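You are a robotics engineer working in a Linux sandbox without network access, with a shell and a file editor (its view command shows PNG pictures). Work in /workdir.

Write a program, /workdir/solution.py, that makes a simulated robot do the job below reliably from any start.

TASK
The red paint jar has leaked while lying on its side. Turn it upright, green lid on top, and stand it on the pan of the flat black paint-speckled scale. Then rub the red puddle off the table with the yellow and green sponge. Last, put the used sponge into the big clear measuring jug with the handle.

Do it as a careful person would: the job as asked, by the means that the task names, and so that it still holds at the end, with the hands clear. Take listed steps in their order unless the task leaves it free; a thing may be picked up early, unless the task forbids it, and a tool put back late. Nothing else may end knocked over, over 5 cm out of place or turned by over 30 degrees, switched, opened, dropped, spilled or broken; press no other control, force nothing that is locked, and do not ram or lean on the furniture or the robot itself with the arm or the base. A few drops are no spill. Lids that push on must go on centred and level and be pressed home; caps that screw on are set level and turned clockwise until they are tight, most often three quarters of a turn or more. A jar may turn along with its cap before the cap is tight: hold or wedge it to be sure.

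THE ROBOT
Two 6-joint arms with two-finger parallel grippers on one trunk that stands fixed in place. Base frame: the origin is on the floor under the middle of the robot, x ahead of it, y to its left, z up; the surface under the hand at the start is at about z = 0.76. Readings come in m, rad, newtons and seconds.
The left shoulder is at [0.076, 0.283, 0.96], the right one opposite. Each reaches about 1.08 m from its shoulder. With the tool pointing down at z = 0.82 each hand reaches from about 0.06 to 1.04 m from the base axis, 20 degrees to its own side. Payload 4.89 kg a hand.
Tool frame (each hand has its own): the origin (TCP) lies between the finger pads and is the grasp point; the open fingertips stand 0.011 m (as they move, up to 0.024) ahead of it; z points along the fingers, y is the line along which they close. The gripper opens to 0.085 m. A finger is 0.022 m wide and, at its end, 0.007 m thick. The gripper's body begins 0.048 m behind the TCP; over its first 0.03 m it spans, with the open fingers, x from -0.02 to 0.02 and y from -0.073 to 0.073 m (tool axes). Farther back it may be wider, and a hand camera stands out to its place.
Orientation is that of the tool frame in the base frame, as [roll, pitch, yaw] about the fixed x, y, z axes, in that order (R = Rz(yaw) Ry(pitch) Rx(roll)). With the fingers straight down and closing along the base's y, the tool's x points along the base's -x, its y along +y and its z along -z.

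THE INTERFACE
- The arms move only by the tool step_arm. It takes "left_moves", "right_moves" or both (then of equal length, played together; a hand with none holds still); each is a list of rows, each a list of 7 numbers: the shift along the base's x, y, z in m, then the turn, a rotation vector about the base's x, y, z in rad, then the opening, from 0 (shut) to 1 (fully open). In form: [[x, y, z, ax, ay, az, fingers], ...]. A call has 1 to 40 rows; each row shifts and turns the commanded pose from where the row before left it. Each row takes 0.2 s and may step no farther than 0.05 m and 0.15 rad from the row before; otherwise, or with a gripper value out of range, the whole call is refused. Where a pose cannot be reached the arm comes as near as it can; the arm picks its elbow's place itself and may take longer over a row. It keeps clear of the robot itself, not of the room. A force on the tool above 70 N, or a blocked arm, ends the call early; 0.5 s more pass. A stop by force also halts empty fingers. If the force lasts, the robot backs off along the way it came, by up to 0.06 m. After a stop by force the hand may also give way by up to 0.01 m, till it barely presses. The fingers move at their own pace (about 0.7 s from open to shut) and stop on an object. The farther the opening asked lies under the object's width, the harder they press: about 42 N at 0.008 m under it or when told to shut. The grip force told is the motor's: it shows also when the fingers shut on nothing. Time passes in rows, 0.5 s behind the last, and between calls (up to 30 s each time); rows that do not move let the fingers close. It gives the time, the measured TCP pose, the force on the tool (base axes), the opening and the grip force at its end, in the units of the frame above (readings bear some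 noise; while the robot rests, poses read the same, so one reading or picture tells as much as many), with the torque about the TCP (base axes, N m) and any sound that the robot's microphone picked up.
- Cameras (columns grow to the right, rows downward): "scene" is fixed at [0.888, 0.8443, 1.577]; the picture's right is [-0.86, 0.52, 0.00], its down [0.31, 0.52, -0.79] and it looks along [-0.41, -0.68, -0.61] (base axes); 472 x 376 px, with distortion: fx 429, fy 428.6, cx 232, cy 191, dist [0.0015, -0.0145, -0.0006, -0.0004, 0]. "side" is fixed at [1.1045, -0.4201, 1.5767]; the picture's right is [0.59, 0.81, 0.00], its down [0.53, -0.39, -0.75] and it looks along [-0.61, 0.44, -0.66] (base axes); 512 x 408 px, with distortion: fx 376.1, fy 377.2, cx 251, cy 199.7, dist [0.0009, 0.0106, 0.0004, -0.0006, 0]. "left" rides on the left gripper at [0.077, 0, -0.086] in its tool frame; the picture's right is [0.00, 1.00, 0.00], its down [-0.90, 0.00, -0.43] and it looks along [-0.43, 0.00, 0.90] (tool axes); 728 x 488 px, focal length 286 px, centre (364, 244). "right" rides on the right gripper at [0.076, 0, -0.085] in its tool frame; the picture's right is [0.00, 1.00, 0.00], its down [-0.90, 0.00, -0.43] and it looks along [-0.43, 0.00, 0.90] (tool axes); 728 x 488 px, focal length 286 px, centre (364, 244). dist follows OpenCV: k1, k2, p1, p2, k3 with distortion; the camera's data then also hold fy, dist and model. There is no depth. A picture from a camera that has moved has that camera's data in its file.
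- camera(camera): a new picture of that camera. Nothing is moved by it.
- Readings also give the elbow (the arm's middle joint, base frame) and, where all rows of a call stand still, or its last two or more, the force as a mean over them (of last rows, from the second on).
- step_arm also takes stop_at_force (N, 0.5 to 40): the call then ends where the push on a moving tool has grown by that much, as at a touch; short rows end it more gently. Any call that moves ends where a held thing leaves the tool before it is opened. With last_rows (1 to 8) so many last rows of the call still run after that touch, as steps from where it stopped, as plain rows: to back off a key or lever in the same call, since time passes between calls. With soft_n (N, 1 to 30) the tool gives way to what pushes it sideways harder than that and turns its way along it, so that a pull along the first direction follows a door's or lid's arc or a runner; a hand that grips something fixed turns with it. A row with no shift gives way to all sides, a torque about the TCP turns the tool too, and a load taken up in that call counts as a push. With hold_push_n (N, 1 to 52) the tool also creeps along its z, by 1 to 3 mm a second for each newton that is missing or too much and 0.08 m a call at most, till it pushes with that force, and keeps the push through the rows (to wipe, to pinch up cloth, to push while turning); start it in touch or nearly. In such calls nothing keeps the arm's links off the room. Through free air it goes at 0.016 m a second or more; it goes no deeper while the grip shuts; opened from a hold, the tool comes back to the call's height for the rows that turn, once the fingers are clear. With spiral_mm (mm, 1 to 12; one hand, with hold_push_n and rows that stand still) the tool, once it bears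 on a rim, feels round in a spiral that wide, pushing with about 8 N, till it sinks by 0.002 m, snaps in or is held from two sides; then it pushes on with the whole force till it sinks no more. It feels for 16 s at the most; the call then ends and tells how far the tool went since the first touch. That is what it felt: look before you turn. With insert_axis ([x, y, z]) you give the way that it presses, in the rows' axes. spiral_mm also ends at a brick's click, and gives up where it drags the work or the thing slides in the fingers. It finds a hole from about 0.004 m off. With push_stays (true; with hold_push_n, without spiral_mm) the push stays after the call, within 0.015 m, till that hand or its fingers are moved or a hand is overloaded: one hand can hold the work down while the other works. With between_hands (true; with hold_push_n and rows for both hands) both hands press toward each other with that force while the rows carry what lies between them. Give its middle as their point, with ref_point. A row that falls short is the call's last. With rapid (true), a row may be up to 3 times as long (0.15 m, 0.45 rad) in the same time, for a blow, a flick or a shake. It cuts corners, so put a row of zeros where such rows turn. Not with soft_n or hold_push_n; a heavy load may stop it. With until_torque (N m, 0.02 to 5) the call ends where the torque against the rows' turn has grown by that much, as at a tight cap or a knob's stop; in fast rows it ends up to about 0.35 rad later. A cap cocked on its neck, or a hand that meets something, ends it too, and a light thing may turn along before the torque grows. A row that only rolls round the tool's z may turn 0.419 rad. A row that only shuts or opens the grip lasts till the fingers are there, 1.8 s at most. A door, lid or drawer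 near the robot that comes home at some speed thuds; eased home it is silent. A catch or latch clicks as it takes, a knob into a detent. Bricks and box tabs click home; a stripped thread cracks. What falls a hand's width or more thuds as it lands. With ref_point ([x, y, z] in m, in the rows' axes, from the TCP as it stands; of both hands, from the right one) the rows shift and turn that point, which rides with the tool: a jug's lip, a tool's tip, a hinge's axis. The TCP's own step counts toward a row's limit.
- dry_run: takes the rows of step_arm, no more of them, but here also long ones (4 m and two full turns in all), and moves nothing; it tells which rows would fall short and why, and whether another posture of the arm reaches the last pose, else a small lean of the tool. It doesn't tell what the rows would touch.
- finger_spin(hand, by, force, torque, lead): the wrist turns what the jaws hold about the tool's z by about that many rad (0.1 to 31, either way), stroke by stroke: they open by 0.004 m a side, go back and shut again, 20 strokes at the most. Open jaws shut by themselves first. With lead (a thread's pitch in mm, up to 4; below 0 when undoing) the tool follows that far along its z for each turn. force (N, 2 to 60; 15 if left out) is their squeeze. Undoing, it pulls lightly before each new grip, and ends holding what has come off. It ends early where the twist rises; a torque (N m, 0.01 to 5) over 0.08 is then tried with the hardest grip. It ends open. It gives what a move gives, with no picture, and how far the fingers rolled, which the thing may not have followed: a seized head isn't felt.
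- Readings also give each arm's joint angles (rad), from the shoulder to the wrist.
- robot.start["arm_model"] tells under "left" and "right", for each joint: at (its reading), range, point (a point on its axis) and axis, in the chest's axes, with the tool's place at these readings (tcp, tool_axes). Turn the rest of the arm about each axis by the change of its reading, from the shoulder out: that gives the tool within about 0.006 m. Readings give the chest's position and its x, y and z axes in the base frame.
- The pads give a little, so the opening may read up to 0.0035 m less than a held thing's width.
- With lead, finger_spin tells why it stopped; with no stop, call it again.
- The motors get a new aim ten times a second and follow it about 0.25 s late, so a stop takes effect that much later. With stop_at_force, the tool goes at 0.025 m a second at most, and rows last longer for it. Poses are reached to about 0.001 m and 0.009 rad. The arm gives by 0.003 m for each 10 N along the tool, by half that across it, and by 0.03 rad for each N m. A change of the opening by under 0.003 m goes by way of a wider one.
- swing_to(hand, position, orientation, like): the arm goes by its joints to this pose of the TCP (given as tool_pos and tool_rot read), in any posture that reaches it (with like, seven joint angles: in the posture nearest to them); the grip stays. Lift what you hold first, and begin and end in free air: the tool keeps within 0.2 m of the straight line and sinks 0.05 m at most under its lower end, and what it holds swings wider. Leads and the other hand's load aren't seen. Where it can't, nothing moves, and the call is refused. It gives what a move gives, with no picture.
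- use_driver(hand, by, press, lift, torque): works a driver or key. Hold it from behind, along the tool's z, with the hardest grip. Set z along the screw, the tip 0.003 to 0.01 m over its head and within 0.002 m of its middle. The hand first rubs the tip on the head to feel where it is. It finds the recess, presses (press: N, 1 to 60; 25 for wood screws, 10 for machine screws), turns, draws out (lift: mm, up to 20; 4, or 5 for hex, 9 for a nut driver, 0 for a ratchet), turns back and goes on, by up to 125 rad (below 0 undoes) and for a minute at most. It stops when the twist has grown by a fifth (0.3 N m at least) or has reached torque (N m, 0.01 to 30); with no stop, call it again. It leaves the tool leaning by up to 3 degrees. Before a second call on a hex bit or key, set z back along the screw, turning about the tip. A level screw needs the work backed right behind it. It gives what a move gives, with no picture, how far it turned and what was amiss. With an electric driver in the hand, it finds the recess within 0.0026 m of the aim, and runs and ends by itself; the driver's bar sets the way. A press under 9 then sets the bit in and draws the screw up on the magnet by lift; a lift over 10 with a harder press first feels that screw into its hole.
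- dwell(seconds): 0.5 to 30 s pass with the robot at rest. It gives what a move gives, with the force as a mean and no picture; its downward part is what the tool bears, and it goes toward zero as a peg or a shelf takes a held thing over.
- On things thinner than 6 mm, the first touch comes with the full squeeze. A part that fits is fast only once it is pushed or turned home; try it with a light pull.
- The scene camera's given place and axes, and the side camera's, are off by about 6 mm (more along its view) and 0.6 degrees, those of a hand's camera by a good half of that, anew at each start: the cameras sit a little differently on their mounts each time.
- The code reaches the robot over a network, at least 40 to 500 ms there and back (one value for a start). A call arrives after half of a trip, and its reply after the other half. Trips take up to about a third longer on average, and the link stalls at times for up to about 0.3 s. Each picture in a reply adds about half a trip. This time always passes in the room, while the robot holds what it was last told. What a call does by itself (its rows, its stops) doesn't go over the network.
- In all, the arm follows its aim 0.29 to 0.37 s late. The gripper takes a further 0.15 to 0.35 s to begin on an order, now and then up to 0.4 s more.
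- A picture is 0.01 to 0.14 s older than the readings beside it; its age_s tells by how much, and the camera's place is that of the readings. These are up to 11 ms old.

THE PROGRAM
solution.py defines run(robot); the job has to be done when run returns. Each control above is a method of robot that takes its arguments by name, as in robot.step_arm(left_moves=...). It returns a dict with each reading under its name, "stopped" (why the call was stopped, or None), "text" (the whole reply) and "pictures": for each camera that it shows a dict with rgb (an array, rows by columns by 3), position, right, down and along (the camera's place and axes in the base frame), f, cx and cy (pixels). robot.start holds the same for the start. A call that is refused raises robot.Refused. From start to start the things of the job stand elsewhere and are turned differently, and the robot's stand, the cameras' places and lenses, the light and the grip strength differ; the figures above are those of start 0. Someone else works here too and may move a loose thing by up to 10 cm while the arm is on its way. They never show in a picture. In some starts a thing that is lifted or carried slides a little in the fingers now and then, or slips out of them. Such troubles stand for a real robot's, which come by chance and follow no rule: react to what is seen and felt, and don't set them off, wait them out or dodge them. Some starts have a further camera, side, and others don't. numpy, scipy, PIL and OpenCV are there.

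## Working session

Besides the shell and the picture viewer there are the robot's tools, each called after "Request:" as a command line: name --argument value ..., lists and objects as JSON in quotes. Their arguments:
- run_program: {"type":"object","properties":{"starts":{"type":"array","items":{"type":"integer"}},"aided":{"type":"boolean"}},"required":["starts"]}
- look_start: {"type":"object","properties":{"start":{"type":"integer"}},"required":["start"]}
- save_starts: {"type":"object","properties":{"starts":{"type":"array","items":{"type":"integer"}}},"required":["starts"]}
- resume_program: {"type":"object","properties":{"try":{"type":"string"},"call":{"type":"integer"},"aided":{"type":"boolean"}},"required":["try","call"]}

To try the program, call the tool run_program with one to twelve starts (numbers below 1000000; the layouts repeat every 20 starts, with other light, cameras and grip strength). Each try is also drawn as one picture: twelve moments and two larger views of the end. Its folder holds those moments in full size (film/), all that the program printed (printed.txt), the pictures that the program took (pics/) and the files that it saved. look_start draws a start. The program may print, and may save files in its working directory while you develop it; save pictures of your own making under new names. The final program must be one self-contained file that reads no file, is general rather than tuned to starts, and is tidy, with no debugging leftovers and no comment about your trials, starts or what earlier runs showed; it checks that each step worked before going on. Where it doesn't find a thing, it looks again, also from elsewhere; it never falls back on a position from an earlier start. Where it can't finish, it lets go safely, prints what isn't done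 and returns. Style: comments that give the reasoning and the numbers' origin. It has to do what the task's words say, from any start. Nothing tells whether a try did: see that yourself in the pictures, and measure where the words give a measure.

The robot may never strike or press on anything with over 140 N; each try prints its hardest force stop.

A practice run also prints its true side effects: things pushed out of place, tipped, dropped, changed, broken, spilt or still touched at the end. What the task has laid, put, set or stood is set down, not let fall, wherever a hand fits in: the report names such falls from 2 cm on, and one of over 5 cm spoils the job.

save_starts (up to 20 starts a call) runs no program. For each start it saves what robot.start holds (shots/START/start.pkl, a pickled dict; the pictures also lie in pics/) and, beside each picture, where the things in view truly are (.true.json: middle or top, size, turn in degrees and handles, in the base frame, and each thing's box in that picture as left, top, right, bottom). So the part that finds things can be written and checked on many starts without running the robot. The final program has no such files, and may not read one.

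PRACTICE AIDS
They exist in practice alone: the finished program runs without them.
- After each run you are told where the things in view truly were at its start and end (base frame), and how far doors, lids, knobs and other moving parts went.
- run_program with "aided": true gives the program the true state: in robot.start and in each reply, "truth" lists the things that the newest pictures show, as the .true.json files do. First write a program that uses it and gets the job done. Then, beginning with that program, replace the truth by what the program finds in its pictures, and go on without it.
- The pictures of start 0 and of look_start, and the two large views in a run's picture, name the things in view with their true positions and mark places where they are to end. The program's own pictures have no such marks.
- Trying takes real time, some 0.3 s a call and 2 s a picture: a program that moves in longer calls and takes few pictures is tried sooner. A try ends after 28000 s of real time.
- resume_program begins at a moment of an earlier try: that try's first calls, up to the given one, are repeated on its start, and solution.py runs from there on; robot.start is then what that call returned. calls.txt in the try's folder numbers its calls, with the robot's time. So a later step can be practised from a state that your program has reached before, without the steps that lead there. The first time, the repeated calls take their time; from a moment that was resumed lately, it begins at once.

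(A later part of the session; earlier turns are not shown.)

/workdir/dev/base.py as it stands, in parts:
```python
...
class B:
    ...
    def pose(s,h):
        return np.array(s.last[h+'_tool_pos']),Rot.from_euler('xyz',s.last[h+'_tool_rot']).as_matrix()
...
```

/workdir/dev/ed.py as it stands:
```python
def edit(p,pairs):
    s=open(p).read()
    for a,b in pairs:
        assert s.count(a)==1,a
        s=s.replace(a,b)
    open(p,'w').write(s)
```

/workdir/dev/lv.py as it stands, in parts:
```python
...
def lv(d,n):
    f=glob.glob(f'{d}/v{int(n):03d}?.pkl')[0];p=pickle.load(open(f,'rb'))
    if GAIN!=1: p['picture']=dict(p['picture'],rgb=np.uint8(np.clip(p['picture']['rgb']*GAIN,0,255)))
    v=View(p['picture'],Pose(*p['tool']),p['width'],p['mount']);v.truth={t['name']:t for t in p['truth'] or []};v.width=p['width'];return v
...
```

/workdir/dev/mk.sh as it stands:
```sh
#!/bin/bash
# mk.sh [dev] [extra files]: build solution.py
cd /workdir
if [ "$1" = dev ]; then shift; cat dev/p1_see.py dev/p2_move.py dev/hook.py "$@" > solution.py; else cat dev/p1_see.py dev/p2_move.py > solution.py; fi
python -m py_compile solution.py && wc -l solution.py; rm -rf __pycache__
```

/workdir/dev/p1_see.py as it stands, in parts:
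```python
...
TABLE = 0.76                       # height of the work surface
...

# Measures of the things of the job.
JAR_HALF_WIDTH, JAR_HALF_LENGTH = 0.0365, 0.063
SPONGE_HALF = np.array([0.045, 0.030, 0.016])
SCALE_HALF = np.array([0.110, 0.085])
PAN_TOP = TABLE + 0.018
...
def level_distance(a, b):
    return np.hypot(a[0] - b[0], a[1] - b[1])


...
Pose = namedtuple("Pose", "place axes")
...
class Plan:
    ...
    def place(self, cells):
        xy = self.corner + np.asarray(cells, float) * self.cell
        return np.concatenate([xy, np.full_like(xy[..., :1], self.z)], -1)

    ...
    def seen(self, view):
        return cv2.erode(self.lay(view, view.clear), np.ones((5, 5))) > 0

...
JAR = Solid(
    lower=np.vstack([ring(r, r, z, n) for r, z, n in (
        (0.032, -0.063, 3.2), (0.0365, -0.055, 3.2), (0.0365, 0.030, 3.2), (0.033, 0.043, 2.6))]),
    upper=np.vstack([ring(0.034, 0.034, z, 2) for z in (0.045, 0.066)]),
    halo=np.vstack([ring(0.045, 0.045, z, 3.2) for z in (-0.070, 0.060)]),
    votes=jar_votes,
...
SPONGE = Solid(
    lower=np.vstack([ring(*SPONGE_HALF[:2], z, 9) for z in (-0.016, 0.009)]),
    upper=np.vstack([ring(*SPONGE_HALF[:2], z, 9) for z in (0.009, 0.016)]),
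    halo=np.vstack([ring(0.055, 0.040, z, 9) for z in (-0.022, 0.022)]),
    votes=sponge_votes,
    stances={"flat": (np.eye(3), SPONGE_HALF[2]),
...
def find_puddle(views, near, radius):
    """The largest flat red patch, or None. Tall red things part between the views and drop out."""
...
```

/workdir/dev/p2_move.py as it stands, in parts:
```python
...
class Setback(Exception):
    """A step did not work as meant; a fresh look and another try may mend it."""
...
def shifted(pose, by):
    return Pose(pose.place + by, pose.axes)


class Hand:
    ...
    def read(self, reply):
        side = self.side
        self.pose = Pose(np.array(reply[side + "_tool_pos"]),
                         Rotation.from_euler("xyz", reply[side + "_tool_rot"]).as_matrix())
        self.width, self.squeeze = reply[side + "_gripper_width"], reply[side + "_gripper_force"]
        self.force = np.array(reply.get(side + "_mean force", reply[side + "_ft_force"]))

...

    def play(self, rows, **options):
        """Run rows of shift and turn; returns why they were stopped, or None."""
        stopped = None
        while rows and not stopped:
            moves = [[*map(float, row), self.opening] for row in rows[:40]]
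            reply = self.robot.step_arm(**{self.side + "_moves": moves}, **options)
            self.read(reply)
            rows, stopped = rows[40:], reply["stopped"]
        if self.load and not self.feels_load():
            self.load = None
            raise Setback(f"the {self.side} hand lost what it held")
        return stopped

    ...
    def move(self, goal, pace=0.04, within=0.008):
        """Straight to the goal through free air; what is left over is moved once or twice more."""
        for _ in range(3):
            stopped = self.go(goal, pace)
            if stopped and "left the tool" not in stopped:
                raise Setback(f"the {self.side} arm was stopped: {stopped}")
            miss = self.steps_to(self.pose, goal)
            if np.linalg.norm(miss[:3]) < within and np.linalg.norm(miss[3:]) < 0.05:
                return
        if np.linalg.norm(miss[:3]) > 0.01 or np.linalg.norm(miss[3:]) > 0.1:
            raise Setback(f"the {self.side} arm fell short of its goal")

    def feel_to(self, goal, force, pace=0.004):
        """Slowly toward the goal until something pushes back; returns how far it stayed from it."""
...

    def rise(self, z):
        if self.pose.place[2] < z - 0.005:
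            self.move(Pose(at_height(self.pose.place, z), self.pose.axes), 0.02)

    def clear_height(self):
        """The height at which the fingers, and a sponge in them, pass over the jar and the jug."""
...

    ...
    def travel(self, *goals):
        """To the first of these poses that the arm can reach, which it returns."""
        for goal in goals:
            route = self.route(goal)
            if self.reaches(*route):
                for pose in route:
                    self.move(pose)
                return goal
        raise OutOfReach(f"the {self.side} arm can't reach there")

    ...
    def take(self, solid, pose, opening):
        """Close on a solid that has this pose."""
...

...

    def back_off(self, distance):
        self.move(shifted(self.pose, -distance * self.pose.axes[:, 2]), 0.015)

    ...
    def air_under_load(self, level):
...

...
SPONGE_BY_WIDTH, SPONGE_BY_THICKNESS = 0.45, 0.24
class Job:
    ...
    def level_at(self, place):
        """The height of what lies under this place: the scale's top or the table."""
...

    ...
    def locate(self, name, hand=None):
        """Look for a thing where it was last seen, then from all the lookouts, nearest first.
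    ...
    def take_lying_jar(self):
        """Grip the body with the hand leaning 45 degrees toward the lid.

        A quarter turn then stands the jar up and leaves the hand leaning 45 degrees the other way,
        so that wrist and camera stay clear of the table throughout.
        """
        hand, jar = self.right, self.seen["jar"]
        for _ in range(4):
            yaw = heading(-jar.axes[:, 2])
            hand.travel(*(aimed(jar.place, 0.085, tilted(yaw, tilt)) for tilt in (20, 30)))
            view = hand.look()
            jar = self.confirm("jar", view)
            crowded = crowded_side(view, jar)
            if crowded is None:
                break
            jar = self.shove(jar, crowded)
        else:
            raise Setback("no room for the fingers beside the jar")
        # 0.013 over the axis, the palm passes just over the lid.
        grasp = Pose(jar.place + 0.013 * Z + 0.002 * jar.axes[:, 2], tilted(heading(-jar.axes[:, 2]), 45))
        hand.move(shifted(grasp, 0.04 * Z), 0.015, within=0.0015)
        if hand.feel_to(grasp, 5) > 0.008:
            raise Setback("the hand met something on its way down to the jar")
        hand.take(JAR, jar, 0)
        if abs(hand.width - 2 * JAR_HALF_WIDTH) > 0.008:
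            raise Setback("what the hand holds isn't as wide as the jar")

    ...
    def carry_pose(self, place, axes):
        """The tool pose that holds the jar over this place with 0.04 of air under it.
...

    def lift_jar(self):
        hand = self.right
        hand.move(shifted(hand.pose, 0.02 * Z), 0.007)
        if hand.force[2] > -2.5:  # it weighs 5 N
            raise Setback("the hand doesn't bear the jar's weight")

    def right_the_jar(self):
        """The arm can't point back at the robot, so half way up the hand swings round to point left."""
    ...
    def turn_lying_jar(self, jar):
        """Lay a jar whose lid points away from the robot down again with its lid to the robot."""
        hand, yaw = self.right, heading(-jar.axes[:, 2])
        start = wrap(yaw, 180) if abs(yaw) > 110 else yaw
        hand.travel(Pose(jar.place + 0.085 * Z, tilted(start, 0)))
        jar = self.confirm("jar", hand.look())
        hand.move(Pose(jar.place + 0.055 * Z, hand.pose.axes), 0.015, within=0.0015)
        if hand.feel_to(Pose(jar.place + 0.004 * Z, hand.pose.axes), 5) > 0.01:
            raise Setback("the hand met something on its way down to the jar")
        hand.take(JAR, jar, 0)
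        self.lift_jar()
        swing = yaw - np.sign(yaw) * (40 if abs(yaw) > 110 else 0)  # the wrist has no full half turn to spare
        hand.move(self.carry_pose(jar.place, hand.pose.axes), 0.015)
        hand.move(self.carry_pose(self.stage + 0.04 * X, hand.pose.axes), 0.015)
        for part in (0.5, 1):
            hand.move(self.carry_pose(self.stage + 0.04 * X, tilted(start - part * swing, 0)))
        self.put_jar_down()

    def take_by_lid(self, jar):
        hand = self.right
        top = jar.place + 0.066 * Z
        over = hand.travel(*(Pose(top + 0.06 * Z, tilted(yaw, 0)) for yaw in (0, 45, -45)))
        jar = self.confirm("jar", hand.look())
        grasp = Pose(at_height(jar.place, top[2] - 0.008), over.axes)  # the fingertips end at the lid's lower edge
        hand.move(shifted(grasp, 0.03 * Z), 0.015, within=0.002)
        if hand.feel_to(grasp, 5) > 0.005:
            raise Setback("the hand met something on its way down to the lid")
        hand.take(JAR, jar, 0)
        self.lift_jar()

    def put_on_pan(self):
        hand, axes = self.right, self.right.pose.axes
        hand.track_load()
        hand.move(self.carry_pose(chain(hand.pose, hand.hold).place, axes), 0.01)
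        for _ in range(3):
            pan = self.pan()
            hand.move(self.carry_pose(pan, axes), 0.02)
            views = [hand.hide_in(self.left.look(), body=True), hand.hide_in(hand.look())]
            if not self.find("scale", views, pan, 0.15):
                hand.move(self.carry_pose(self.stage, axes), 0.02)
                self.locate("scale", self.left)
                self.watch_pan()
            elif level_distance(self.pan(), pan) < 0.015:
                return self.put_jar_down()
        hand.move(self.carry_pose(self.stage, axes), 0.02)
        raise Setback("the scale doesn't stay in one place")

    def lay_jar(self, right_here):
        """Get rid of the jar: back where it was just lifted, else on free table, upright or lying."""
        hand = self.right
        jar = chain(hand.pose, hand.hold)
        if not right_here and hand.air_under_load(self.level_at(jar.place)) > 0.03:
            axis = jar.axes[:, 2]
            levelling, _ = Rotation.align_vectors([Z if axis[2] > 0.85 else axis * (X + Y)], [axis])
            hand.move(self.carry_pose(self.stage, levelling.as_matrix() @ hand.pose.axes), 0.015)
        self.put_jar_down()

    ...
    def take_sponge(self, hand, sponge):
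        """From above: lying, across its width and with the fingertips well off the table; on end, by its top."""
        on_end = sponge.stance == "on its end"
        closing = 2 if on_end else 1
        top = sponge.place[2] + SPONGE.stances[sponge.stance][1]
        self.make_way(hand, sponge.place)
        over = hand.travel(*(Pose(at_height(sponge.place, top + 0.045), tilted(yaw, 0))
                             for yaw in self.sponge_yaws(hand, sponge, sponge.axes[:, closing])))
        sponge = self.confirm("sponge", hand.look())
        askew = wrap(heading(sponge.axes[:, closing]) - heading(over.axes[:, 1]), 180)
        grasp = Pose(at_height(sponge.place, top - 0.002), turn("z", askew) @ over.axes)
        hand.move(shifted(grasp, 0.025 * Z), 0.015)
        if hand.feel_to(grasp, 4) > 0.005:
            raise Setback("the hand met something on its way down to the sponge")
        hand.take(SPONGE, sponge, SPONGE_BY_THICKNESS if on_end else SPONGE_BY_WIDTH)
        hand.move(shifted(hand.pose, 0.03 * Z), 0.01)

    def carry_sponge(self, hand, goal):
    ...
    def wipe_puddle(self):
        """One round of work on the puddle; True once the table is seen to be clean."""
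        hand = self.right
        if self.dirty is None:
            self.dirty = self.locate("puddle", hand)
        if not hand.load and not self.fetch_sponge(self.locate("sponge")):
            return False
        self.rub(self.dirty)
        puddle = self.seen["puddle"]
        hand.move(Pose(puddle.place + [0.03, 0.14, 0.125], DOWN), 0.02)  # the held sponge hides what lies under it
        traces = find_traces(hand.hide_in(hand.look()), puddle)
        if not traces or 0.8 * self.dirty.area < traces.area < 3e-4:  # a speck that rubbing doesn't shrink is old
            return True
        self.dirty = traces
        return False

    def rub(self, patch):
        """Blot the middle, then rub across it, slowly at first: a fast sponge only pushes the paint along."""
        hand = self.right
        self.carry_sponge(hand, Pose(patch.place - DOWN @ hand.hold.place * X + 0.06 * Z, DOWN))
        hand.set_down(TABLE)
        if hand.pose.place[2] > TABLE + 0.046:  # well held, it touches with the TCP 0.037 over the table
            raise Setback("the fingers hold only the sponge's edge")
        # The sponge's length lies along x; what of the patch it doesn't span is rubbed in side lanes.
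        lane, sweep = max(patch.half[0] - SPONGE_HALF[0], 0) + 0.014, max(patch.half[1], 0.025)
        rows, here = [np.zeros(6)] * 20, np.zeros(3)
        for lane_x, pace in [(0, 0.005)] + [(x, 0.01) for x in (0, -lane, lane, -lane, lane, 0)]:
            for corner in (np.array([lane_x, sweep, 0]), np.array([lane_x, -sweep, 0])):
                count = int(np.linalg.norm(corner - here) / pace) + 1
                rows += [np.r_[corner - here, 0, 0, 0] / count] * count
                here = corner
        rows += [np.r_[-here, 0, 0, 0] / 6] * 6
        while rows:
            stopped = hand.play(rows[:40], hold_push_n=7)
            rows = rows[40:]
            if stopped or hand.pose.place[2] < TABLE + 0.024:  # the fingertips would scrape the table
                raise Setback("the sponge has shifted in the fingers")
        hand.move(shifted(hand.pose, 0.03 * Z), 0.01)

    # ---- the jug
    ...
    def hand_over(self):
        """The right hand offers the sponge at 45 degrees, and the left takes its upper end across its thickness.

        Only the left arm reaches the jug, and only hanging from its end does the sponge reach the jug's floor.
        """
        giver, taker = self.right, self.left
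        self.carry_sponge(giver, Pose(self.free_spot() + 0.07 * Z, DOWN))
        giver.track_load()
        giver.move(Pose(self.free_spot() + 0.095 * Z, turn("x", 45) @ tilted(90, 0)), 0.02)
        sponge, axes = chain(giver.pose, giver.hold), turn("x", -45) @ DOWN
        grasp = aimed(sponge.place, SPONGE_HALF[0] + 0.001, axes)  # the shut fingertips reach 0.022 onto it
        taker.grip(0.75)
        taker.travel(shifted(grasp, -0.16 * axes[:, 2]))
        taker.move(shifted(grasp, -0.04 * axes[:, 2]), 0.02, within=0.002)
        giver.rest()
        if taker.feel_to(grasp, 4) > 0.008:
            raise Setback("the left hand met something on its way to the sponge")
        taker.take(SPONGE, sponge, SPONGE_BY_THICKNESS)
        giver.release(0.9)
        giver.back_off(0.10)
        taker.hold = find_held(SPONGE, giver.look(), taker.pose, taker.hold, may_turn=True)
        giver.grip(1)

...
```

```bash
cd /workdir; python - <<'E'
import re,glob,numpy as np
free=[];jar=[]
for f in glob.glob('runs/015_start*/trace.txt')+glob.glob('runs/026_start*/trace.txt')+glob.glob('runs/027_start500[01]/trace.txt')+glob.glob('runs/027_start501[2345]/trace.txt'):
    for l in open(f):
        m=re.match(r'\s*\d+ +[\d.]+ +([lr]) (\d+) \[(.*?)\] F \[(.*?)\] w ([\d.]+) (-?[\d.]+)(.*)',l)
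        if not m or '{' in m[7].replace("{'heard",''): continue
        F=np.array(m[4].split(),float);w=float(m[5]);q=float(m[6]);n=int(m[2])
        if n==4 : continue
        if q>12 and w>.06: jar.append((np.linalg.norm(F+[0,0,5.1]),f[5:18],l.strip()[:90]))
        else: free.append((np.linalg.norm(F),f[5:18],l.strip()[:90]))
for a in(free,jar):
    a.sort(reverse=True);print(len(a),np.percentile([x[0] for x in a],[50,99]));[print('  ',x) for x in a[:4]]
E
grep -A400 DROP runs/027_start5015/trace.txt | awk '/wipe_puddle/{exit} 1' | grep "TRUTH\|= find\|SETB\|> take\|> turn\|confirm" | cut -c1-110 | head -50
```

```text
1481 [0.54772256 1.26964464]
   (np.float64(1.568438714135812), '015_start33/t', '45  75.5     r 5 [ 0.868 -0.047  0.964] F [-1.4  0.1  0.7] w 0.0852 0.1')
   (np.float64(1.5297058540778354), '026_start25/t', '141 207.6     l 6 [ 0.513 -0.295  1.073] F [-0.9  0.3  1.2] w 0.0856 0.0')
   (np.float64(1.4696938456699067), '027_start5001', '12  20.6     l 5 [0.502 0.422 1.139] F [-1.4  0.2 -0.4] w 0.0852 0.0')
   (np.float64(1.4560219778561037), '015_start31/t', '133 224.9     l 15 [ 0.603 -0.053  0.985] F [ 0.8 -1.2  0.2] w 0.0646 0.1')
134 [0.41231056 0.89257382]
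   (np.float64(0.91104335791443), '027_start5001', '59  99.6     r 9 [ 0.8   -0.134  0.879] F [-0.9 -0.1 -5.2] w 0.0736 37.9')
   (np.float64(0.8999999999999998), '027_start5015', '91 126.6     r 9 [ 0.799 -0.134  0.879] F [-0.8  0.1 -4.7] w 0.0734 25.1')
   (np.float64(0.8774964387392122), '026_start25/t', '74 122.0     r 9 [ 0.799 -0.132  0.879] F [-0.8  0.2 -4.8] w 0.0737 31.5')
   (np.float64(0.8602325267042626), '015_start62/t', '61  99.1     r 9 [ 0.734 -0.207  0.865] F [-0.3  0.8 -5. ] w 0.0737 33.2')
 94 134.6 SETBACK the right hand lost what it held
101 146.7 TRUTH red paint jar [0.699, -0.102, 0.796] 27.0 90
110 151.9 = find jar lying [ 0.699 -0.102  0.796] x-61 z-61 q0.67
121 159.9 = find jar lying [ 0.698 -0.102  0.796] x-63 z-63 q0.63
133 169.1 = find scale flat [0.6   0.098 0.778] x0 z-180 q0.66
135 174.8 > turn_lying_jar
142 180.3 = confirm jar lying [ 0.698 -0.102  0.796] x-63 z-63 q0.66
164 227.5 TRUTH red paint jar [0.763, -0.147, 0.796] 91.0 90
171 230.3 = find jar lying [ 0.762 -0.148  0.796] x-0 z-0 q0.70
180 241.9 = find scale flat [0.6   0.098 0.778] x0 z-180 q0.67
182 245.9 > take_lying_jar
187 251.2 = confirm jar lying [ 0.762 -0.148  0.796] x0 z0 q0.61
196 272.1 TRUTH red paint jar [0.721, -0.148, 0.861] 20.0 0
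200 272.1 = find_held [0.006 0.    0.014]
203 279.9 TRUTH red paint jar [0.618, 0.1, 0.864] 20.0 0
204 279.9 = find scale flat [0.6   0.098 0.778] x0 z-180 q0.31
218 307.5 TRUTH red paint jar [0.618, 0.1, 0.841] 20.0 0
221 310.2 = find jar upright [0.618 0.099 0.841] x115 z-180 q1.02
232 316.1 = find scale flat [0.6   0.098 0.778] x0 z-180 q0.46
```

```bash
cd /workdir; python - <<'E'
exec(open('dev/ed.py').read())
edit('dev/p1_see.py',[
('''JAR_HALF_WIDTH, JAR_HALF_LENGTH = 0.0365, 0.063
''','''JAR_HALF_WIDTH, JAR_HALF_LENGTH = 0.0365, 0.063
JAR_WEIGHT = 5.1                   # newtons; the sponge's is too small to feel
''')])
edit('dev/p2_move.py',[
('''    def play(self, rows, **options):
''','''    def touches(self):
        """The force differs from the load's weight by over twice what it does in free air."""
        return np.linalg.norm(self.force + (self.load is JAR) * JAR_WEIGHT * Z) > 3.5

    def play(self, rows, **options):
'''),
('''                raise Setback(f"the {self.side} arm was stopped: {stopped}")
''','''                raise Setback(f"the {self.side} arm was stopped: {stopped}")
            if self.touches():
                raise Setback(f"the {self.side} hand or its load bears on something")
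'''),
('''    def rise(self, z):
''','''    def approach(self, goal, within=0.008):
        """To the goal where something may be in the way; 4 N from above neither tips nor harms it."""
        if self.feel_to(goal, 4) > within:
            raise Setback(f"the {self.side} hand met something on its way")

    def rise(self, z):
'''),
('''                for pose in route:
                    self.move(pose)
''','''                for pose in route:
                    among_things = pose.place[2] < min(self.pose.place[2], self.clear_height()) - 0.015
                    (self.approach if among_things else self.move)(pose)
'''),
('''        if hand.feel_to(grasp, 5) > 0.008:
            raise Setback("the hand met something on its way down to the jar")
''','''        hand.approach(grasp)
'''),
('''    def lift_jar(self):
        hand = self.right
        hand.move(shifted(hand.pose, 0.02 * Z), 0.007)
        if hand.force[2] > -2.5:  # it weighs 5 N
            raise Setback("the hand doesn't bear the jar's weight")

''',''),
('''    def back_off(self, distance):
''','''    def lift(self, height):
        self.move(shifted(self.pose, height * Z), height / 3)

    def back_off(self, distance):
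'''),
('''        hand, jar = self.right, self.seen["jar"]
        self.lift_jar()
''','''        hand, jar = self.right, self.seen["jar"]
        hand.lift(0.02)
'''),
('''        if hand.feel_to(Pose(jar.place + 0.004 * Z, hand.pose.axes), 5) > 0.01:
            raise Setback("the hand met something on its way down to the jar")
        hand.take(JAR, jar, 0)
        self.lift_jar()
''','''        hand.approach(Pose(jar.place + 0.004 * Z, hand.pose.axes))
        hand.take(JAR, jar, 0)
        hand.lift(0.02)
'''),
('''        if hand.feel_to(grasp, 5) > 0.005:
            raise Setback("the hand met something on its way down to the lid")
        hand.take(JAR, jar, 0)
        self.lift_jar()
''','''        hand.approach(grasp, within=0.005)
        hand.take(JAR, jar, 0)
        hand.lift(0.02)
'''),
('''            hand.move(self.carry_pose(pan, axes), 0.02)
''','''            hand.approach(self.carry_pose(pan, axes))  # a jar that has slid down would catch on the scale
'''),
('''        if not right_here and hand.air_under_load(self.level_at(jar.place)) > 0.03:
''','''        hangs = hand.force[2] < -JAR_WEIGHT / 2 and hand.air_under_load(self.level_at(jar.place)) > 0.03
        if hangs and not right_here:
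'''),
('''        """Get rid of the jar: back where it was just lifted, else on free table, upright or lying."""
''','''        """Get rid of the jar: where it is if it has barely left the ground, else on free table."""
'''),
('''        if hand.feel_to(grasp, 4) > 0.005:
            raise Setback("the hand met something on its way down to the sponge")
        hand.take(SPONGE, sponge, SPONGE_BY_THICKNESS if on_end else SPONGE_BY_WIDTH)
        hand.move(shifted(hand.pose, 0.03 * Z), 0.01)
''','''        hand.approach(grasp, within=0.005)
        hand.take(SPONGE, sponge, SPONGE_BY_THICKNESS if on_end else SPONGE_BY_WIDTH)
        hand.lift(0.03)
'''),
('''        hand.move(shifted(grasp, 0.025 * Z), 0.015)
        hand.approach(grasp, within=0.005)
''','''        hand.approach(shifted(grasp, 0.025 * Z))
        hand.approach(grasp, within=0.005)
'''),
('''                raise Setback("the sponge has shifted in the fingers")
        hand.move(shifted(hand.pose, 0.03 * Z), 0.01)
''','''                raise Setback("the sponge has shifted in the fingers")
        hand.lift(0.03)
'''),
('''        if taker.feel_to(grasp, 4) > 0.008:
            raise Setback("the left hand met something on its way to the sponge")
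''','''        taker.approach(grasp)
'''),
])
E
python dev/mkdrop.py 5016:J:4:0.5 5017:J:4:1 5018:J:5:1 5003:L:2:0.8 5004:R:2:0.5 5005:L:1:1 && bash dev/mk.sh dev dev/x_drop.py
```

```text
1374 solution.py
```

Request:
run_program --starts '[5016,5017,5018,5003,5004,5005]' --aided true

```text
start 5016: the program ran to its end; ended at 430 s after 222 calls; force stops 0; side effects: none; picture: runs/028_start5016/film.png
truly, at the start (base frame, m): red paint jar middle [0.813, -0.089, 0.796], turned 90.0 degrees; paint scale pan top [0.568, 0.1, 0.778], turned -90.0 degrees; sponge middle [0.524, -0.08, 0.776]; measuring jug middle [0.436, 0.406, 0.832], turned 65.0 degrees; paint scale middle [0.55, 0.1, 0.769], turned -90.0 degrees
truly, at the end (base frame, m): red paint jar middle [0.57, 0.101, 0.841], turned 19.0 degrees; paint scale pan top [0.568, 0.1, 0.778], turned -90.0 degrees; sponge middle [0.429, 0.391, 0.811]; measuring jug middle [0.436, 0.406, 0.832], turned 65.0 degrees; narrow flat brush middle [0.696, 0.548, 0.865], turned -40.0 degrees; wide flat brush middle [0.705, 0.597, 0.865], turned -160.0 degrees; detail brush middle [0.744, 0.565, 0.865], turned 80.0 degrees; paint jar lid middle [0.57, 0.101, 0.896], turned 19.0 degrees; brush pot middle [0.715, 0.57, 0.807], turned 90.0 degrees
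truly, parts that move: lemon tube lid turns from 0 (shut) to 150 (open) degrees: -0 at the start, -0 to -0 on the way, -0 at the end; ochre tube lid turns from 0 (shut) to 150 (open) degrees: -0 at the start, -0 to -0 on the way, -0 at the end; paint scale tare button slides from 0 (shut) to 2 (open) mm: -0 at the start, -0 to -0 on the way, -0 at the end; magenta tube lid turns from 0 (shut) to 150 (open) degrees: 0 at the start, 0 to 0 on the way, 0 at the end; clamp lamp key slides from 0 (shut) to 2 (open) mm: -0 at the start, -0 to -0 on the way, -0 at the end
DROP J 4 0.5
Trying again: the right hand or its load bears on something.
Done: the jar stands on the scale, the puddle is gone and the sponge is in the jug.

start 5017: the program ran to its end; ended at 441 s after 214 calls; force stops 0; side effects: none; picture: runs/028_start5017/film.png
truly, at the start (base frame, m): red paint jar middle [0.813, -0.089, 0.796], turned 90.0 degrees; paint scale pan top [0.568, 0.1, 0.778], turned -90.0 degrees; sponge middle [0.432, -0.327, 0.776]; measuring jug middle [0.462, 0.487, 0.832], turned 162.0 degrees
truly, at the end (base frame, m): red paint jar middle [0.568, 0.099, 0.841], turned 20.0 degrees; paint scale pan top [0.568, 0.1, 0.778], turned -90.0 degrees; sponge middle [0.473, 0.482, 0.811]; measuring jug middle [0.462, 0.487, 0.832], turned 162.0 degrees; narrow flat brush middle [0.696, 0.548, 0.865], turned -40.0 degrees; wide flat brush middle [0.705, 0.597, 0.865], turned -160.0 degrees; detail brush middle [0.744, 0.565, 0.865], turned 80.0 degrees; paint jar lid middle [0.568, 0.099, 0.896], turned 20.0 degrees; brush pot middle [0.715, 0.57, 0.807], turned 90.0 degrees
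truly, parts that move: lemon tube lid turns from 0 (shut) to 150 (open) degrees: -0 at the start, -0 to -0 on the way, -0 at the end; ochre tube lid turns from 0 (shut) to 150 (open) degrees: -0 at the start, -0 to -0 on the way, -0 at the end; paint scale tare button slides from 0 (shut) to 2 (open) mm: -0 at the start, -0 to -0 on the way, -0 at the end; magenta tube lid turns from 0 (shut) to 150 (open) degrees: 0 at the start, 0 to 0 on the way, 0 at the end; clamp lamp key slides from 0 (shut) to 2 (open) mm: -0 at the start, -0 to -0 on the way, -0 at the end
DROP J 4 1.0
Trying again: the right hand or its load bears on something.
Done: the jar stands on the scale, the puddle is gone and the sponge is in the jug.

start 5018: the program ran to its end; ended at 455 s after 245 calls; force stops 0; side effects: none; picture: runs/028_start5018/film.png
truly, at the start (base frame, m): red paint jar middle [0.813, -0.139, 0.796], turned 90.0 degrees; paint scale pan top [0.568, 0.05, 0.778], turned -90.0 degrees; sponge middle [0.422, -0.238, 0.776]; measuring jug middle [0.513, 0.486, 0.832], turned 136.0 degrees; paint scale middle [0.55, 0.05, 0.769], turned -90.0 degrees; paint scale tare button middle [0.464, -0.005, 0.779], slid to -0.0 (shut 0.0, open 0.002); paint jar lid middle [0.76, 0.015, 0.796], turned 90.0 degrees; narrow flat brush middle [0.696, 0.498, 0.865], turned -40.0 degrees; lemon paint tube middle [0.801, 0.111, 0.773], turned -91.0 degrees; ochre paint tube middle [0.816, 0.183, 0.773], turned -92.0 degrees; magenta paint tube middle [0.802, 0.265, 0.777], turned -92.0 degrees; paint jar lid middle [0.757, -0.139, 0.796], turned 90.0 degrees; paint jar lid middle [0.759, -0.061, 0.796], turned 90.0 degrees; yellow paint jar middle [0.815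, 0.015, 0.796], turned 90.0 degrees
truly, at the end (base frame, m): red paint jar middle [0.57, 0.05, 0.841], turned 26.0 degrees; paint scale pan top [0.568, 0.05, 0.778], turned -90.0 degrees; sponge middle [0.524, 0.476, 0.811]; measuring jug middle [0.513, 0.486, 0.832], turned 136.0 degrees; narrow flat brush middle [0.696, 0.498, 0.865], turned -40.0 degrees; wide flat brush middle [0.705, 0.547, 0.865], turned -160.0 degrees; detail brush middle [0.744, 0.515, 0.865], turned 80.0 degrees; brush pot middle [0.715, 0.52, 0.807], turned 90.0 degrees; paint jar lid middle [0.57, 0.05, 0.896], turned 26.0 degrees
truly, parts that move: paint scale tare button slides from 0 (shut) to 2 (open) mm: -0 at the start, -0 to -0 on the way, -0 at the end; magenta tube lid turns from 0 (shut) to 150 (open) degrees: 0 at the start, 0 to 0 on the way, 0 at the end; ochre tube lid turns from 0 (shut) to 150 (open) degrees: -0 at the start, -0 to -0 on the way, -0 at the end; lemon tube lid turns from 0 (shut) to 150 (open) degrees: -0 at the start, -0 to -0 on the way, -0 at the end; clamp lamp key slides from 0 (shut) to 2 (open) mm: -0 at the start, -0 to -0 on the way, -0 at the end
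DROP J 5 1.0
Trying again: the right hand or its load bears on something.
Done: the jar stands on the scale, the puddle is gone and the sponge is in the jug.

start 5003: the program ran to its end; ended at 604 s after 398 calls; force stops 0; side effects: none; picture: runs/028_start5003/film.png
truly, at the start (base frame, m): red paint jar middle [0.913, -0.089, 0.796], turned 90.0 degrees; paint scale pan top [0.668, 0.1, 0.778], turned -90.0 degrees; sponge middle [0.543, -0.079, 0.776]; measuring jug middle [0.55, 0.405, 0.832], turned -174.0 degrees
truly, at the end (base frame, m): red paint jar middle [0.665, 0.101, 0.841], turned 20.0 degrees; paint scale pan top [0.668, 0.1, 0.778], turned -90.0 degrees; sponge middle [0.575, 0.302, 0.807]; measuring jug middle [0.551, 0.404, 0.832], turned -174.0 degrees; paint jar lid middle [0.665, 0.101, 0.896], turned 20.0 degrees; paint scale middle [0.65, 0.1, 0.769], turned -90.0 degrees; paint scale tare button middle [0.564, 0.045, 0.779], slid to -0.0 (shut 0.0, open 0.002); narrow flat brush middle [0.796, 0.548, 0.865], turned -40.0 degrees; wide flat brush middle [0.805, 0.597, 0.865], turned -160.0 degrees; detail brush middle [0.844, 0.565, 0.865], turned 80.0 degrees; magenta paint tube middle [0.902, 0.315, 0.777], turned -92.0 degrees; brush pot middle [0.815, 0.57, 0.807], turned 90.0 degrees; paint jar lid middle [0.86, 0.065, 0.796], turned 90.0 degrees; ochre paint tube middle [0.916, 0.233, 0.773], turned -92.0 degrees; lemon paint tube middle [0.901, 0.161, 0.773], turned -91.0 degrees
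truly, parts that move: paint scale tare button slides from 0 (shut) to 2 (open) mm: -0 at the start, -0 to -0 on the way, -0 at the end; lemon tube lid turns from 0 (shut) to 150 (open) degrees: -0 at the start, -0 to -0 on the way, -0 at the end; ochre tube lid turns from 0 (shut) to 150 (open) degrees: -0 at the start, -0 to -0 on the way, -0 at the end; magenta tube lid turns from 0 (shut) to 150 (open) degrees: 0 at the start, 0 to 0 on the way, 0 at the end; clamp lamp key slides from 0 (shut) to 2 (open) mm: -0 at the start, -0 to -0 on the way, -0 at the end
DROP L 2 0.8
Trying again: the left hand lost what it held.
Trying again: the left hand met something on its way.
Trying again: the left hand met something on its way.
Trying again: the left hand met something on its way.
Trying again: the left hand met something on its way.
Trying again: the left hand met something on its way.
Trying again: the left hand met something on its way.
Trying again: the left hand met something on its way.
Trying again: the left hand met something on its way.
Trying again: the left hand met something on its way.
Not done: put the sponge into the jug, see that the jar still stands, withdraw (too many tries failed).

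start 5004: the program ran to its end; ended at 377 s after 235 calls; force stops 0; side effects: none; picture: runs/028_start5004/film.png
truly, at the start (base frame, m): red paint jar middle [0.863, -0.088, 0.796], turned 90.0 degrees; paint scale pan top [0.618, 0.1, 0.778], turned -90.0 degrees; sponge middle [0.499, -0.144, 0.776]; measuring jug middle [0.581, 0.372, 0.832], turned 38.0 degrees; paint scale middle [0.6, 0.1, 0.769], turned -90.0 degrees; paint scale tare button middle [0.514, 0.045, 0.779], slid to -0.0 (shut 0.0, open 0.002)
truly, at the end (base frame, m): red paint jar middle [0.619, 0.096, 0.841], turned 20.0 degrees; paint scale pan top [0.618, 0.1, 0.778], turned -90.0 degrees; sponge middle [0.569, 0.362, 0.811]; measuring jug middle [0.581, 0.372, 0.832], turned 38.0 degrees; narrow flat brush middle [0.746, 0.548, 0.865], turned -40.0 degrees; wide flat brush middle [0.755, 0.598, 0.865], turned -160.0 degrees; paint jar lid middle [0.619, 0.096, 0.896], turned 20.0 degrees; detail brush middle [0.794, 0.565, 0.865], turned 80.0 degrees
truly, parts that move: paint scale tare button slides from 0 (shut) to 2 (open) mm: -0 at the start, -0 to -0 on the way, -0 at the end; lemon tube lid turns from 0 (shut) to 150 (open) degrees: -0 at the start, -0 to -0 on the way, -0 at the end; ochre tube lid turns from 0 (shut) to 150 (open) degrees: -0 at the start, -0 to -0 on the way, -0 at the end; magenta tube lid turns from 0 (shut) to 150 (open) degrees: 0 at the start, 0 to 0 on the way, 0 at the end; clamp lamp key slides from 0 (shut) to 2 (open) mm: -0 at the start, -0 to -0 on the way, -0 at the end
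DROP R 2 0.5
Trying again: the right hand lost what it held.
Done: the jar stands on the scale, the puddle is gone and the sponge is in the jug.

start 5005: the program ran to its end; ended at 590 s after 308 calls; force stops 0; side effects: none; picture: runs/028_start5005/film.png
truly, at the start (base frame, m): red paint jar middle [0.863, -0.088, 0.796], turned 90.0 degrees; paint scale pan top [0.618, 0.1, 0.778], turned -90.0 degrees; sponge middle [0.48, -0.235, 0.776]; measuring jug middle [0.655, 0.362, 0.832], turned -90.0 degrees; paint scale middle [0.6, 0.1, 0.769], turned -90.0 degrees; paint scale tare button middle [0.514, 0.045, 0.779], slid to -0.0 (shut 0.0, open 0.002)
truly, at the end (base frame, m): red paint jar middle [0.621, 0.095, 0.841], turned 20.0 degrees; paint scale pan top [0.618, 0.1, 0.778], turned -90.0 degrees; sponge middle [0.656, 0.379, 0.811]; measuring jug middle [0.655, 0.362, 0.832], turned -90.0 degrees; narrow flat brush middle [0.746, 0.548, 0.865], turned -40.0 degrees; wide flat brush middle [0.755, 0.598, 0.865], turned -160.0 degrees; paint jar lid middle [0.621, 0.095, 0.896], turned 20.0 degrees; detail brush middle [0.794, 0.565, 0.865], turned 80.0 degrees
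truly, parts that move: paint scale tare button slides from 0 (shut) to 2 (open) mm: -0 at the start, -0 to -0 on the way, -0 at the end; lemon tube lid turns from 0 (shut) to 150 (open) degrees: -0 at the start, -0 to -0 on the way, -0 at the end; ochre tube lid turns from 0 (shut) to 150 (open) degrees: -0 at the start, -0 to -0 on the way, -0 at the end; magenta tube lid turns from 0 (shut) to 150 (open) degrees: 0 at the start, 0 to 0 on the way, 0 at the end; clamp lamp key slides from 0 (shut) to 2 (open) mm: -0 at the start, -0 to -0 on the way, -0 at the end
DROP L 1 1.0
Trying again: the left hand lost what it held.
Done: the jar stands on the scale, the puddle is gone and the sponge is in the jug.
```

```bash
cd /workdir; cat > dev/bpud.py <<'E'
exec(open('/workdir/dev/lv.py').read())
import re
for d in sorted(glob.glob('runs/015_start*')+glob.glob('runs/027_start*')):
    L=open(d+'/trace.txt').read().split('\n');looks=[];hit=None
    for l in L:
        m=re.search(r'look v(\d+)',l)
        if m: looks.append(int(m[1]))
        m=re.search(r'= find puddle \[(.*?)\]',l)
        if m and len(looks)>8: hit=(looks[-2:],np.array(m[1].split(),float));break
    out=[]
    for GAIN in (1,1.1,1.2,1.3):
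        vs=[lv(d,n) for n in hit[0]];p=find_puddle(vs,np.r_[hit[1],TABLE],0.2)
        out.append('w%.2f '%np.mean([v.white.mean() for v in vs])+('%2.0f,%2.0f d%2.0f'%(*p.half*1e3,level_distance(p.place,hit[1])*1e3) if p else 'none     '))
    print(d[5:].ljust(14),' | '.join(out))
E
python dev/bpud.py
```

```text
015_start14    w0.03 41,49 d 1 | w0.16 42,47 d 2 | w0.20 42,46 d 2 | w0.22 40,45 d 6
015_start16    w0.00 41,48 d 2 | w0.02 54,59 d 1 | w0.12 42,36 d16 | w0.14 26,21 d20
015_start18    w0.10 44,48 d 0 | w0.23 42,45 d 2 | w0.24 33,27 d17 | w0.26 none     
015_start19    w0.07 45,48 d 1 | w0.18 50,46 d 6 | w0.22 41,33 d13 | w0.23 36,29 d14
015_start23    w0.20 45,53 d 1 | w0.22 47,44 d12 | w0.24 50,48 d13 | w0.25 53,50 d14
015_start25    w0.05 46,48 d 0 | w0.18 45,46 d 1 | w0.22 46,45 d 1 | w0.24 47,30 d14
015_start30    w0.05 38,48 d 0 | w0.13 38,47 d 2 | w0.19 39,46 d 3 | w0.22 34,40 d 9
015_start31    w0.06 44,49 d 5 | w0.13 35,30 d22 | w0.14 none      | w0.15 none     
015_start33    w0.01 42,49 d 1 | w0.07 43,50 d 3 | w0.15 45,50 d 6 | w0.19 45,52 d11
015_start48    w0.18 40,46 d 2 | w0.24 35,29 d14 | w0.26 none      | w0.27 none     
015_start49    w0.01 41,49 d 1 | w0.06 40,48 d 3 | w0.19 43,46 d 7 | w0.24 35,31 d17
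015_start62    w0.13 47,47 d 1 | w0.23 42,34 d12 | w0.25 none      | w0.27 none     
027_start5000  w0.00 40,48 d 0 | w0.03 41,49 d 1 | w0.17 41,46 d 1 | w0.22 39,45 d 1
027_start5001  w0.00 41,48 d 1 | w0.04 41,48 d 1 | w0.17 45,46 d 5 | w0.21 40,34 d14
027_start5002  w0.00 40,49 d 1 | w0.12 40,48 d 2 | w0.18 40,46 d 3 | w0.21 34,28 d19
027_start5003  w0.02 43,53 d 1 | w0.12 45,59 d 4 | w0.21 41,53 d 7 | w0.25 41,42 d21
027_start5012  w0.01 40,48 d 0 | w0.15 41,48 d 1 | w0.22 39,46 d 1 | w0.25 37,32 d15
027_start5013  w0.00 41,49 d 1 | w0.08 43,49 d 1 | w0.15 43,47 d 3 | w0.20 45,49 d 6
027_start5014  w0.01 41,48 d 1 | w0.17 41,47 d 1 | w0.21 42,46 d 2 | w0.23 43,45 d 7
027_start5015  w0.03 39,48 d 6 | w0.12 38,45 d 6 | w0.15 36,32 d16 | w0.16 none     
027_start5016  w0.00 38,49 d 6 | w0.04 38,51 d 6 | w0.10 38,48 d 6 | w0.12 39,48 d 5
027_start5017  w0.00 38,51 d 4 | w0.02 38,51 d 4 | w0.10 37,48 d 4 | w0.14 36,41 d 5
027_start5018  w0.07 40,48 d 0 | w0.16 40,47 d 1 | w0.22 42,45 d 4 | w0.25 39,41 d10
027_start5019  w0.03 44,48 d 0 | w0.21 46,46 d 4 | w0.23 37,30 d15 | w0.25 35,28 d15
```

```bash
cd /workdir; python - <<'E'
exec(open('dev/ed.py').read())
edit('dev/p2_move.py',[
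('''self.dirty = self.locate("puddle", hand)''','''self.dirty = self.locate("puddle")'''),
('''        # The sponge's length lies along x; what of the patch it doesn't span is rubbed in side lanes.
        lane, sweep = max(patch.half[0] - SPONGE_HALF[0], 0) + 0.014, max(patch.half[1], 0.025)
''','''        # The sponge's length lies along x; what of the patch it doesn't span is rubbed in side lanes.
        # It goes at least 0.02 beyond the patch all round, since glare may hide the paint's edge.
        lane, sweep = max(patch.half[0] - SPONGE_HALF[0], 0) + 0.02, max(patch.half[1], 0.03) + 0.005
'''),
])
edit('dev/p1_see.py',[
('''# Measures of the things of the job.
''','''# The things' own measures. Where they stand and how they are turned is always found in the pictures.
'''),
])
E
bash dev/mk.sh; awk 'length>120{print FILENAME": "FNR": "length}' solution.py; python - <<'E'
import re,ast
s=open('/workdir/solution.py').read();t=ast.parse(s)
names=[n.name for n in ast.walk(t) if isinstance(n,(ast.FunctionDef,ast.ClassDef))]+[x.id for n in t.body if isinstance(n,ast.Assign) for tt in n.targets for x in ast.walk(tt) if isinstance(x,ast.Name)]
print('unused',[n for n in names if len(re.findall(r'\b'+n+r'\b',s))<2])
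print([l for l in s.split('\n') if re.search(r'(#|""").*\b(start|trial|run|earlier|truth)\b',l)])
E
cp solution.py dev/final_a.py
```

```text
1298 solution.py
unused ['run']
[]
```

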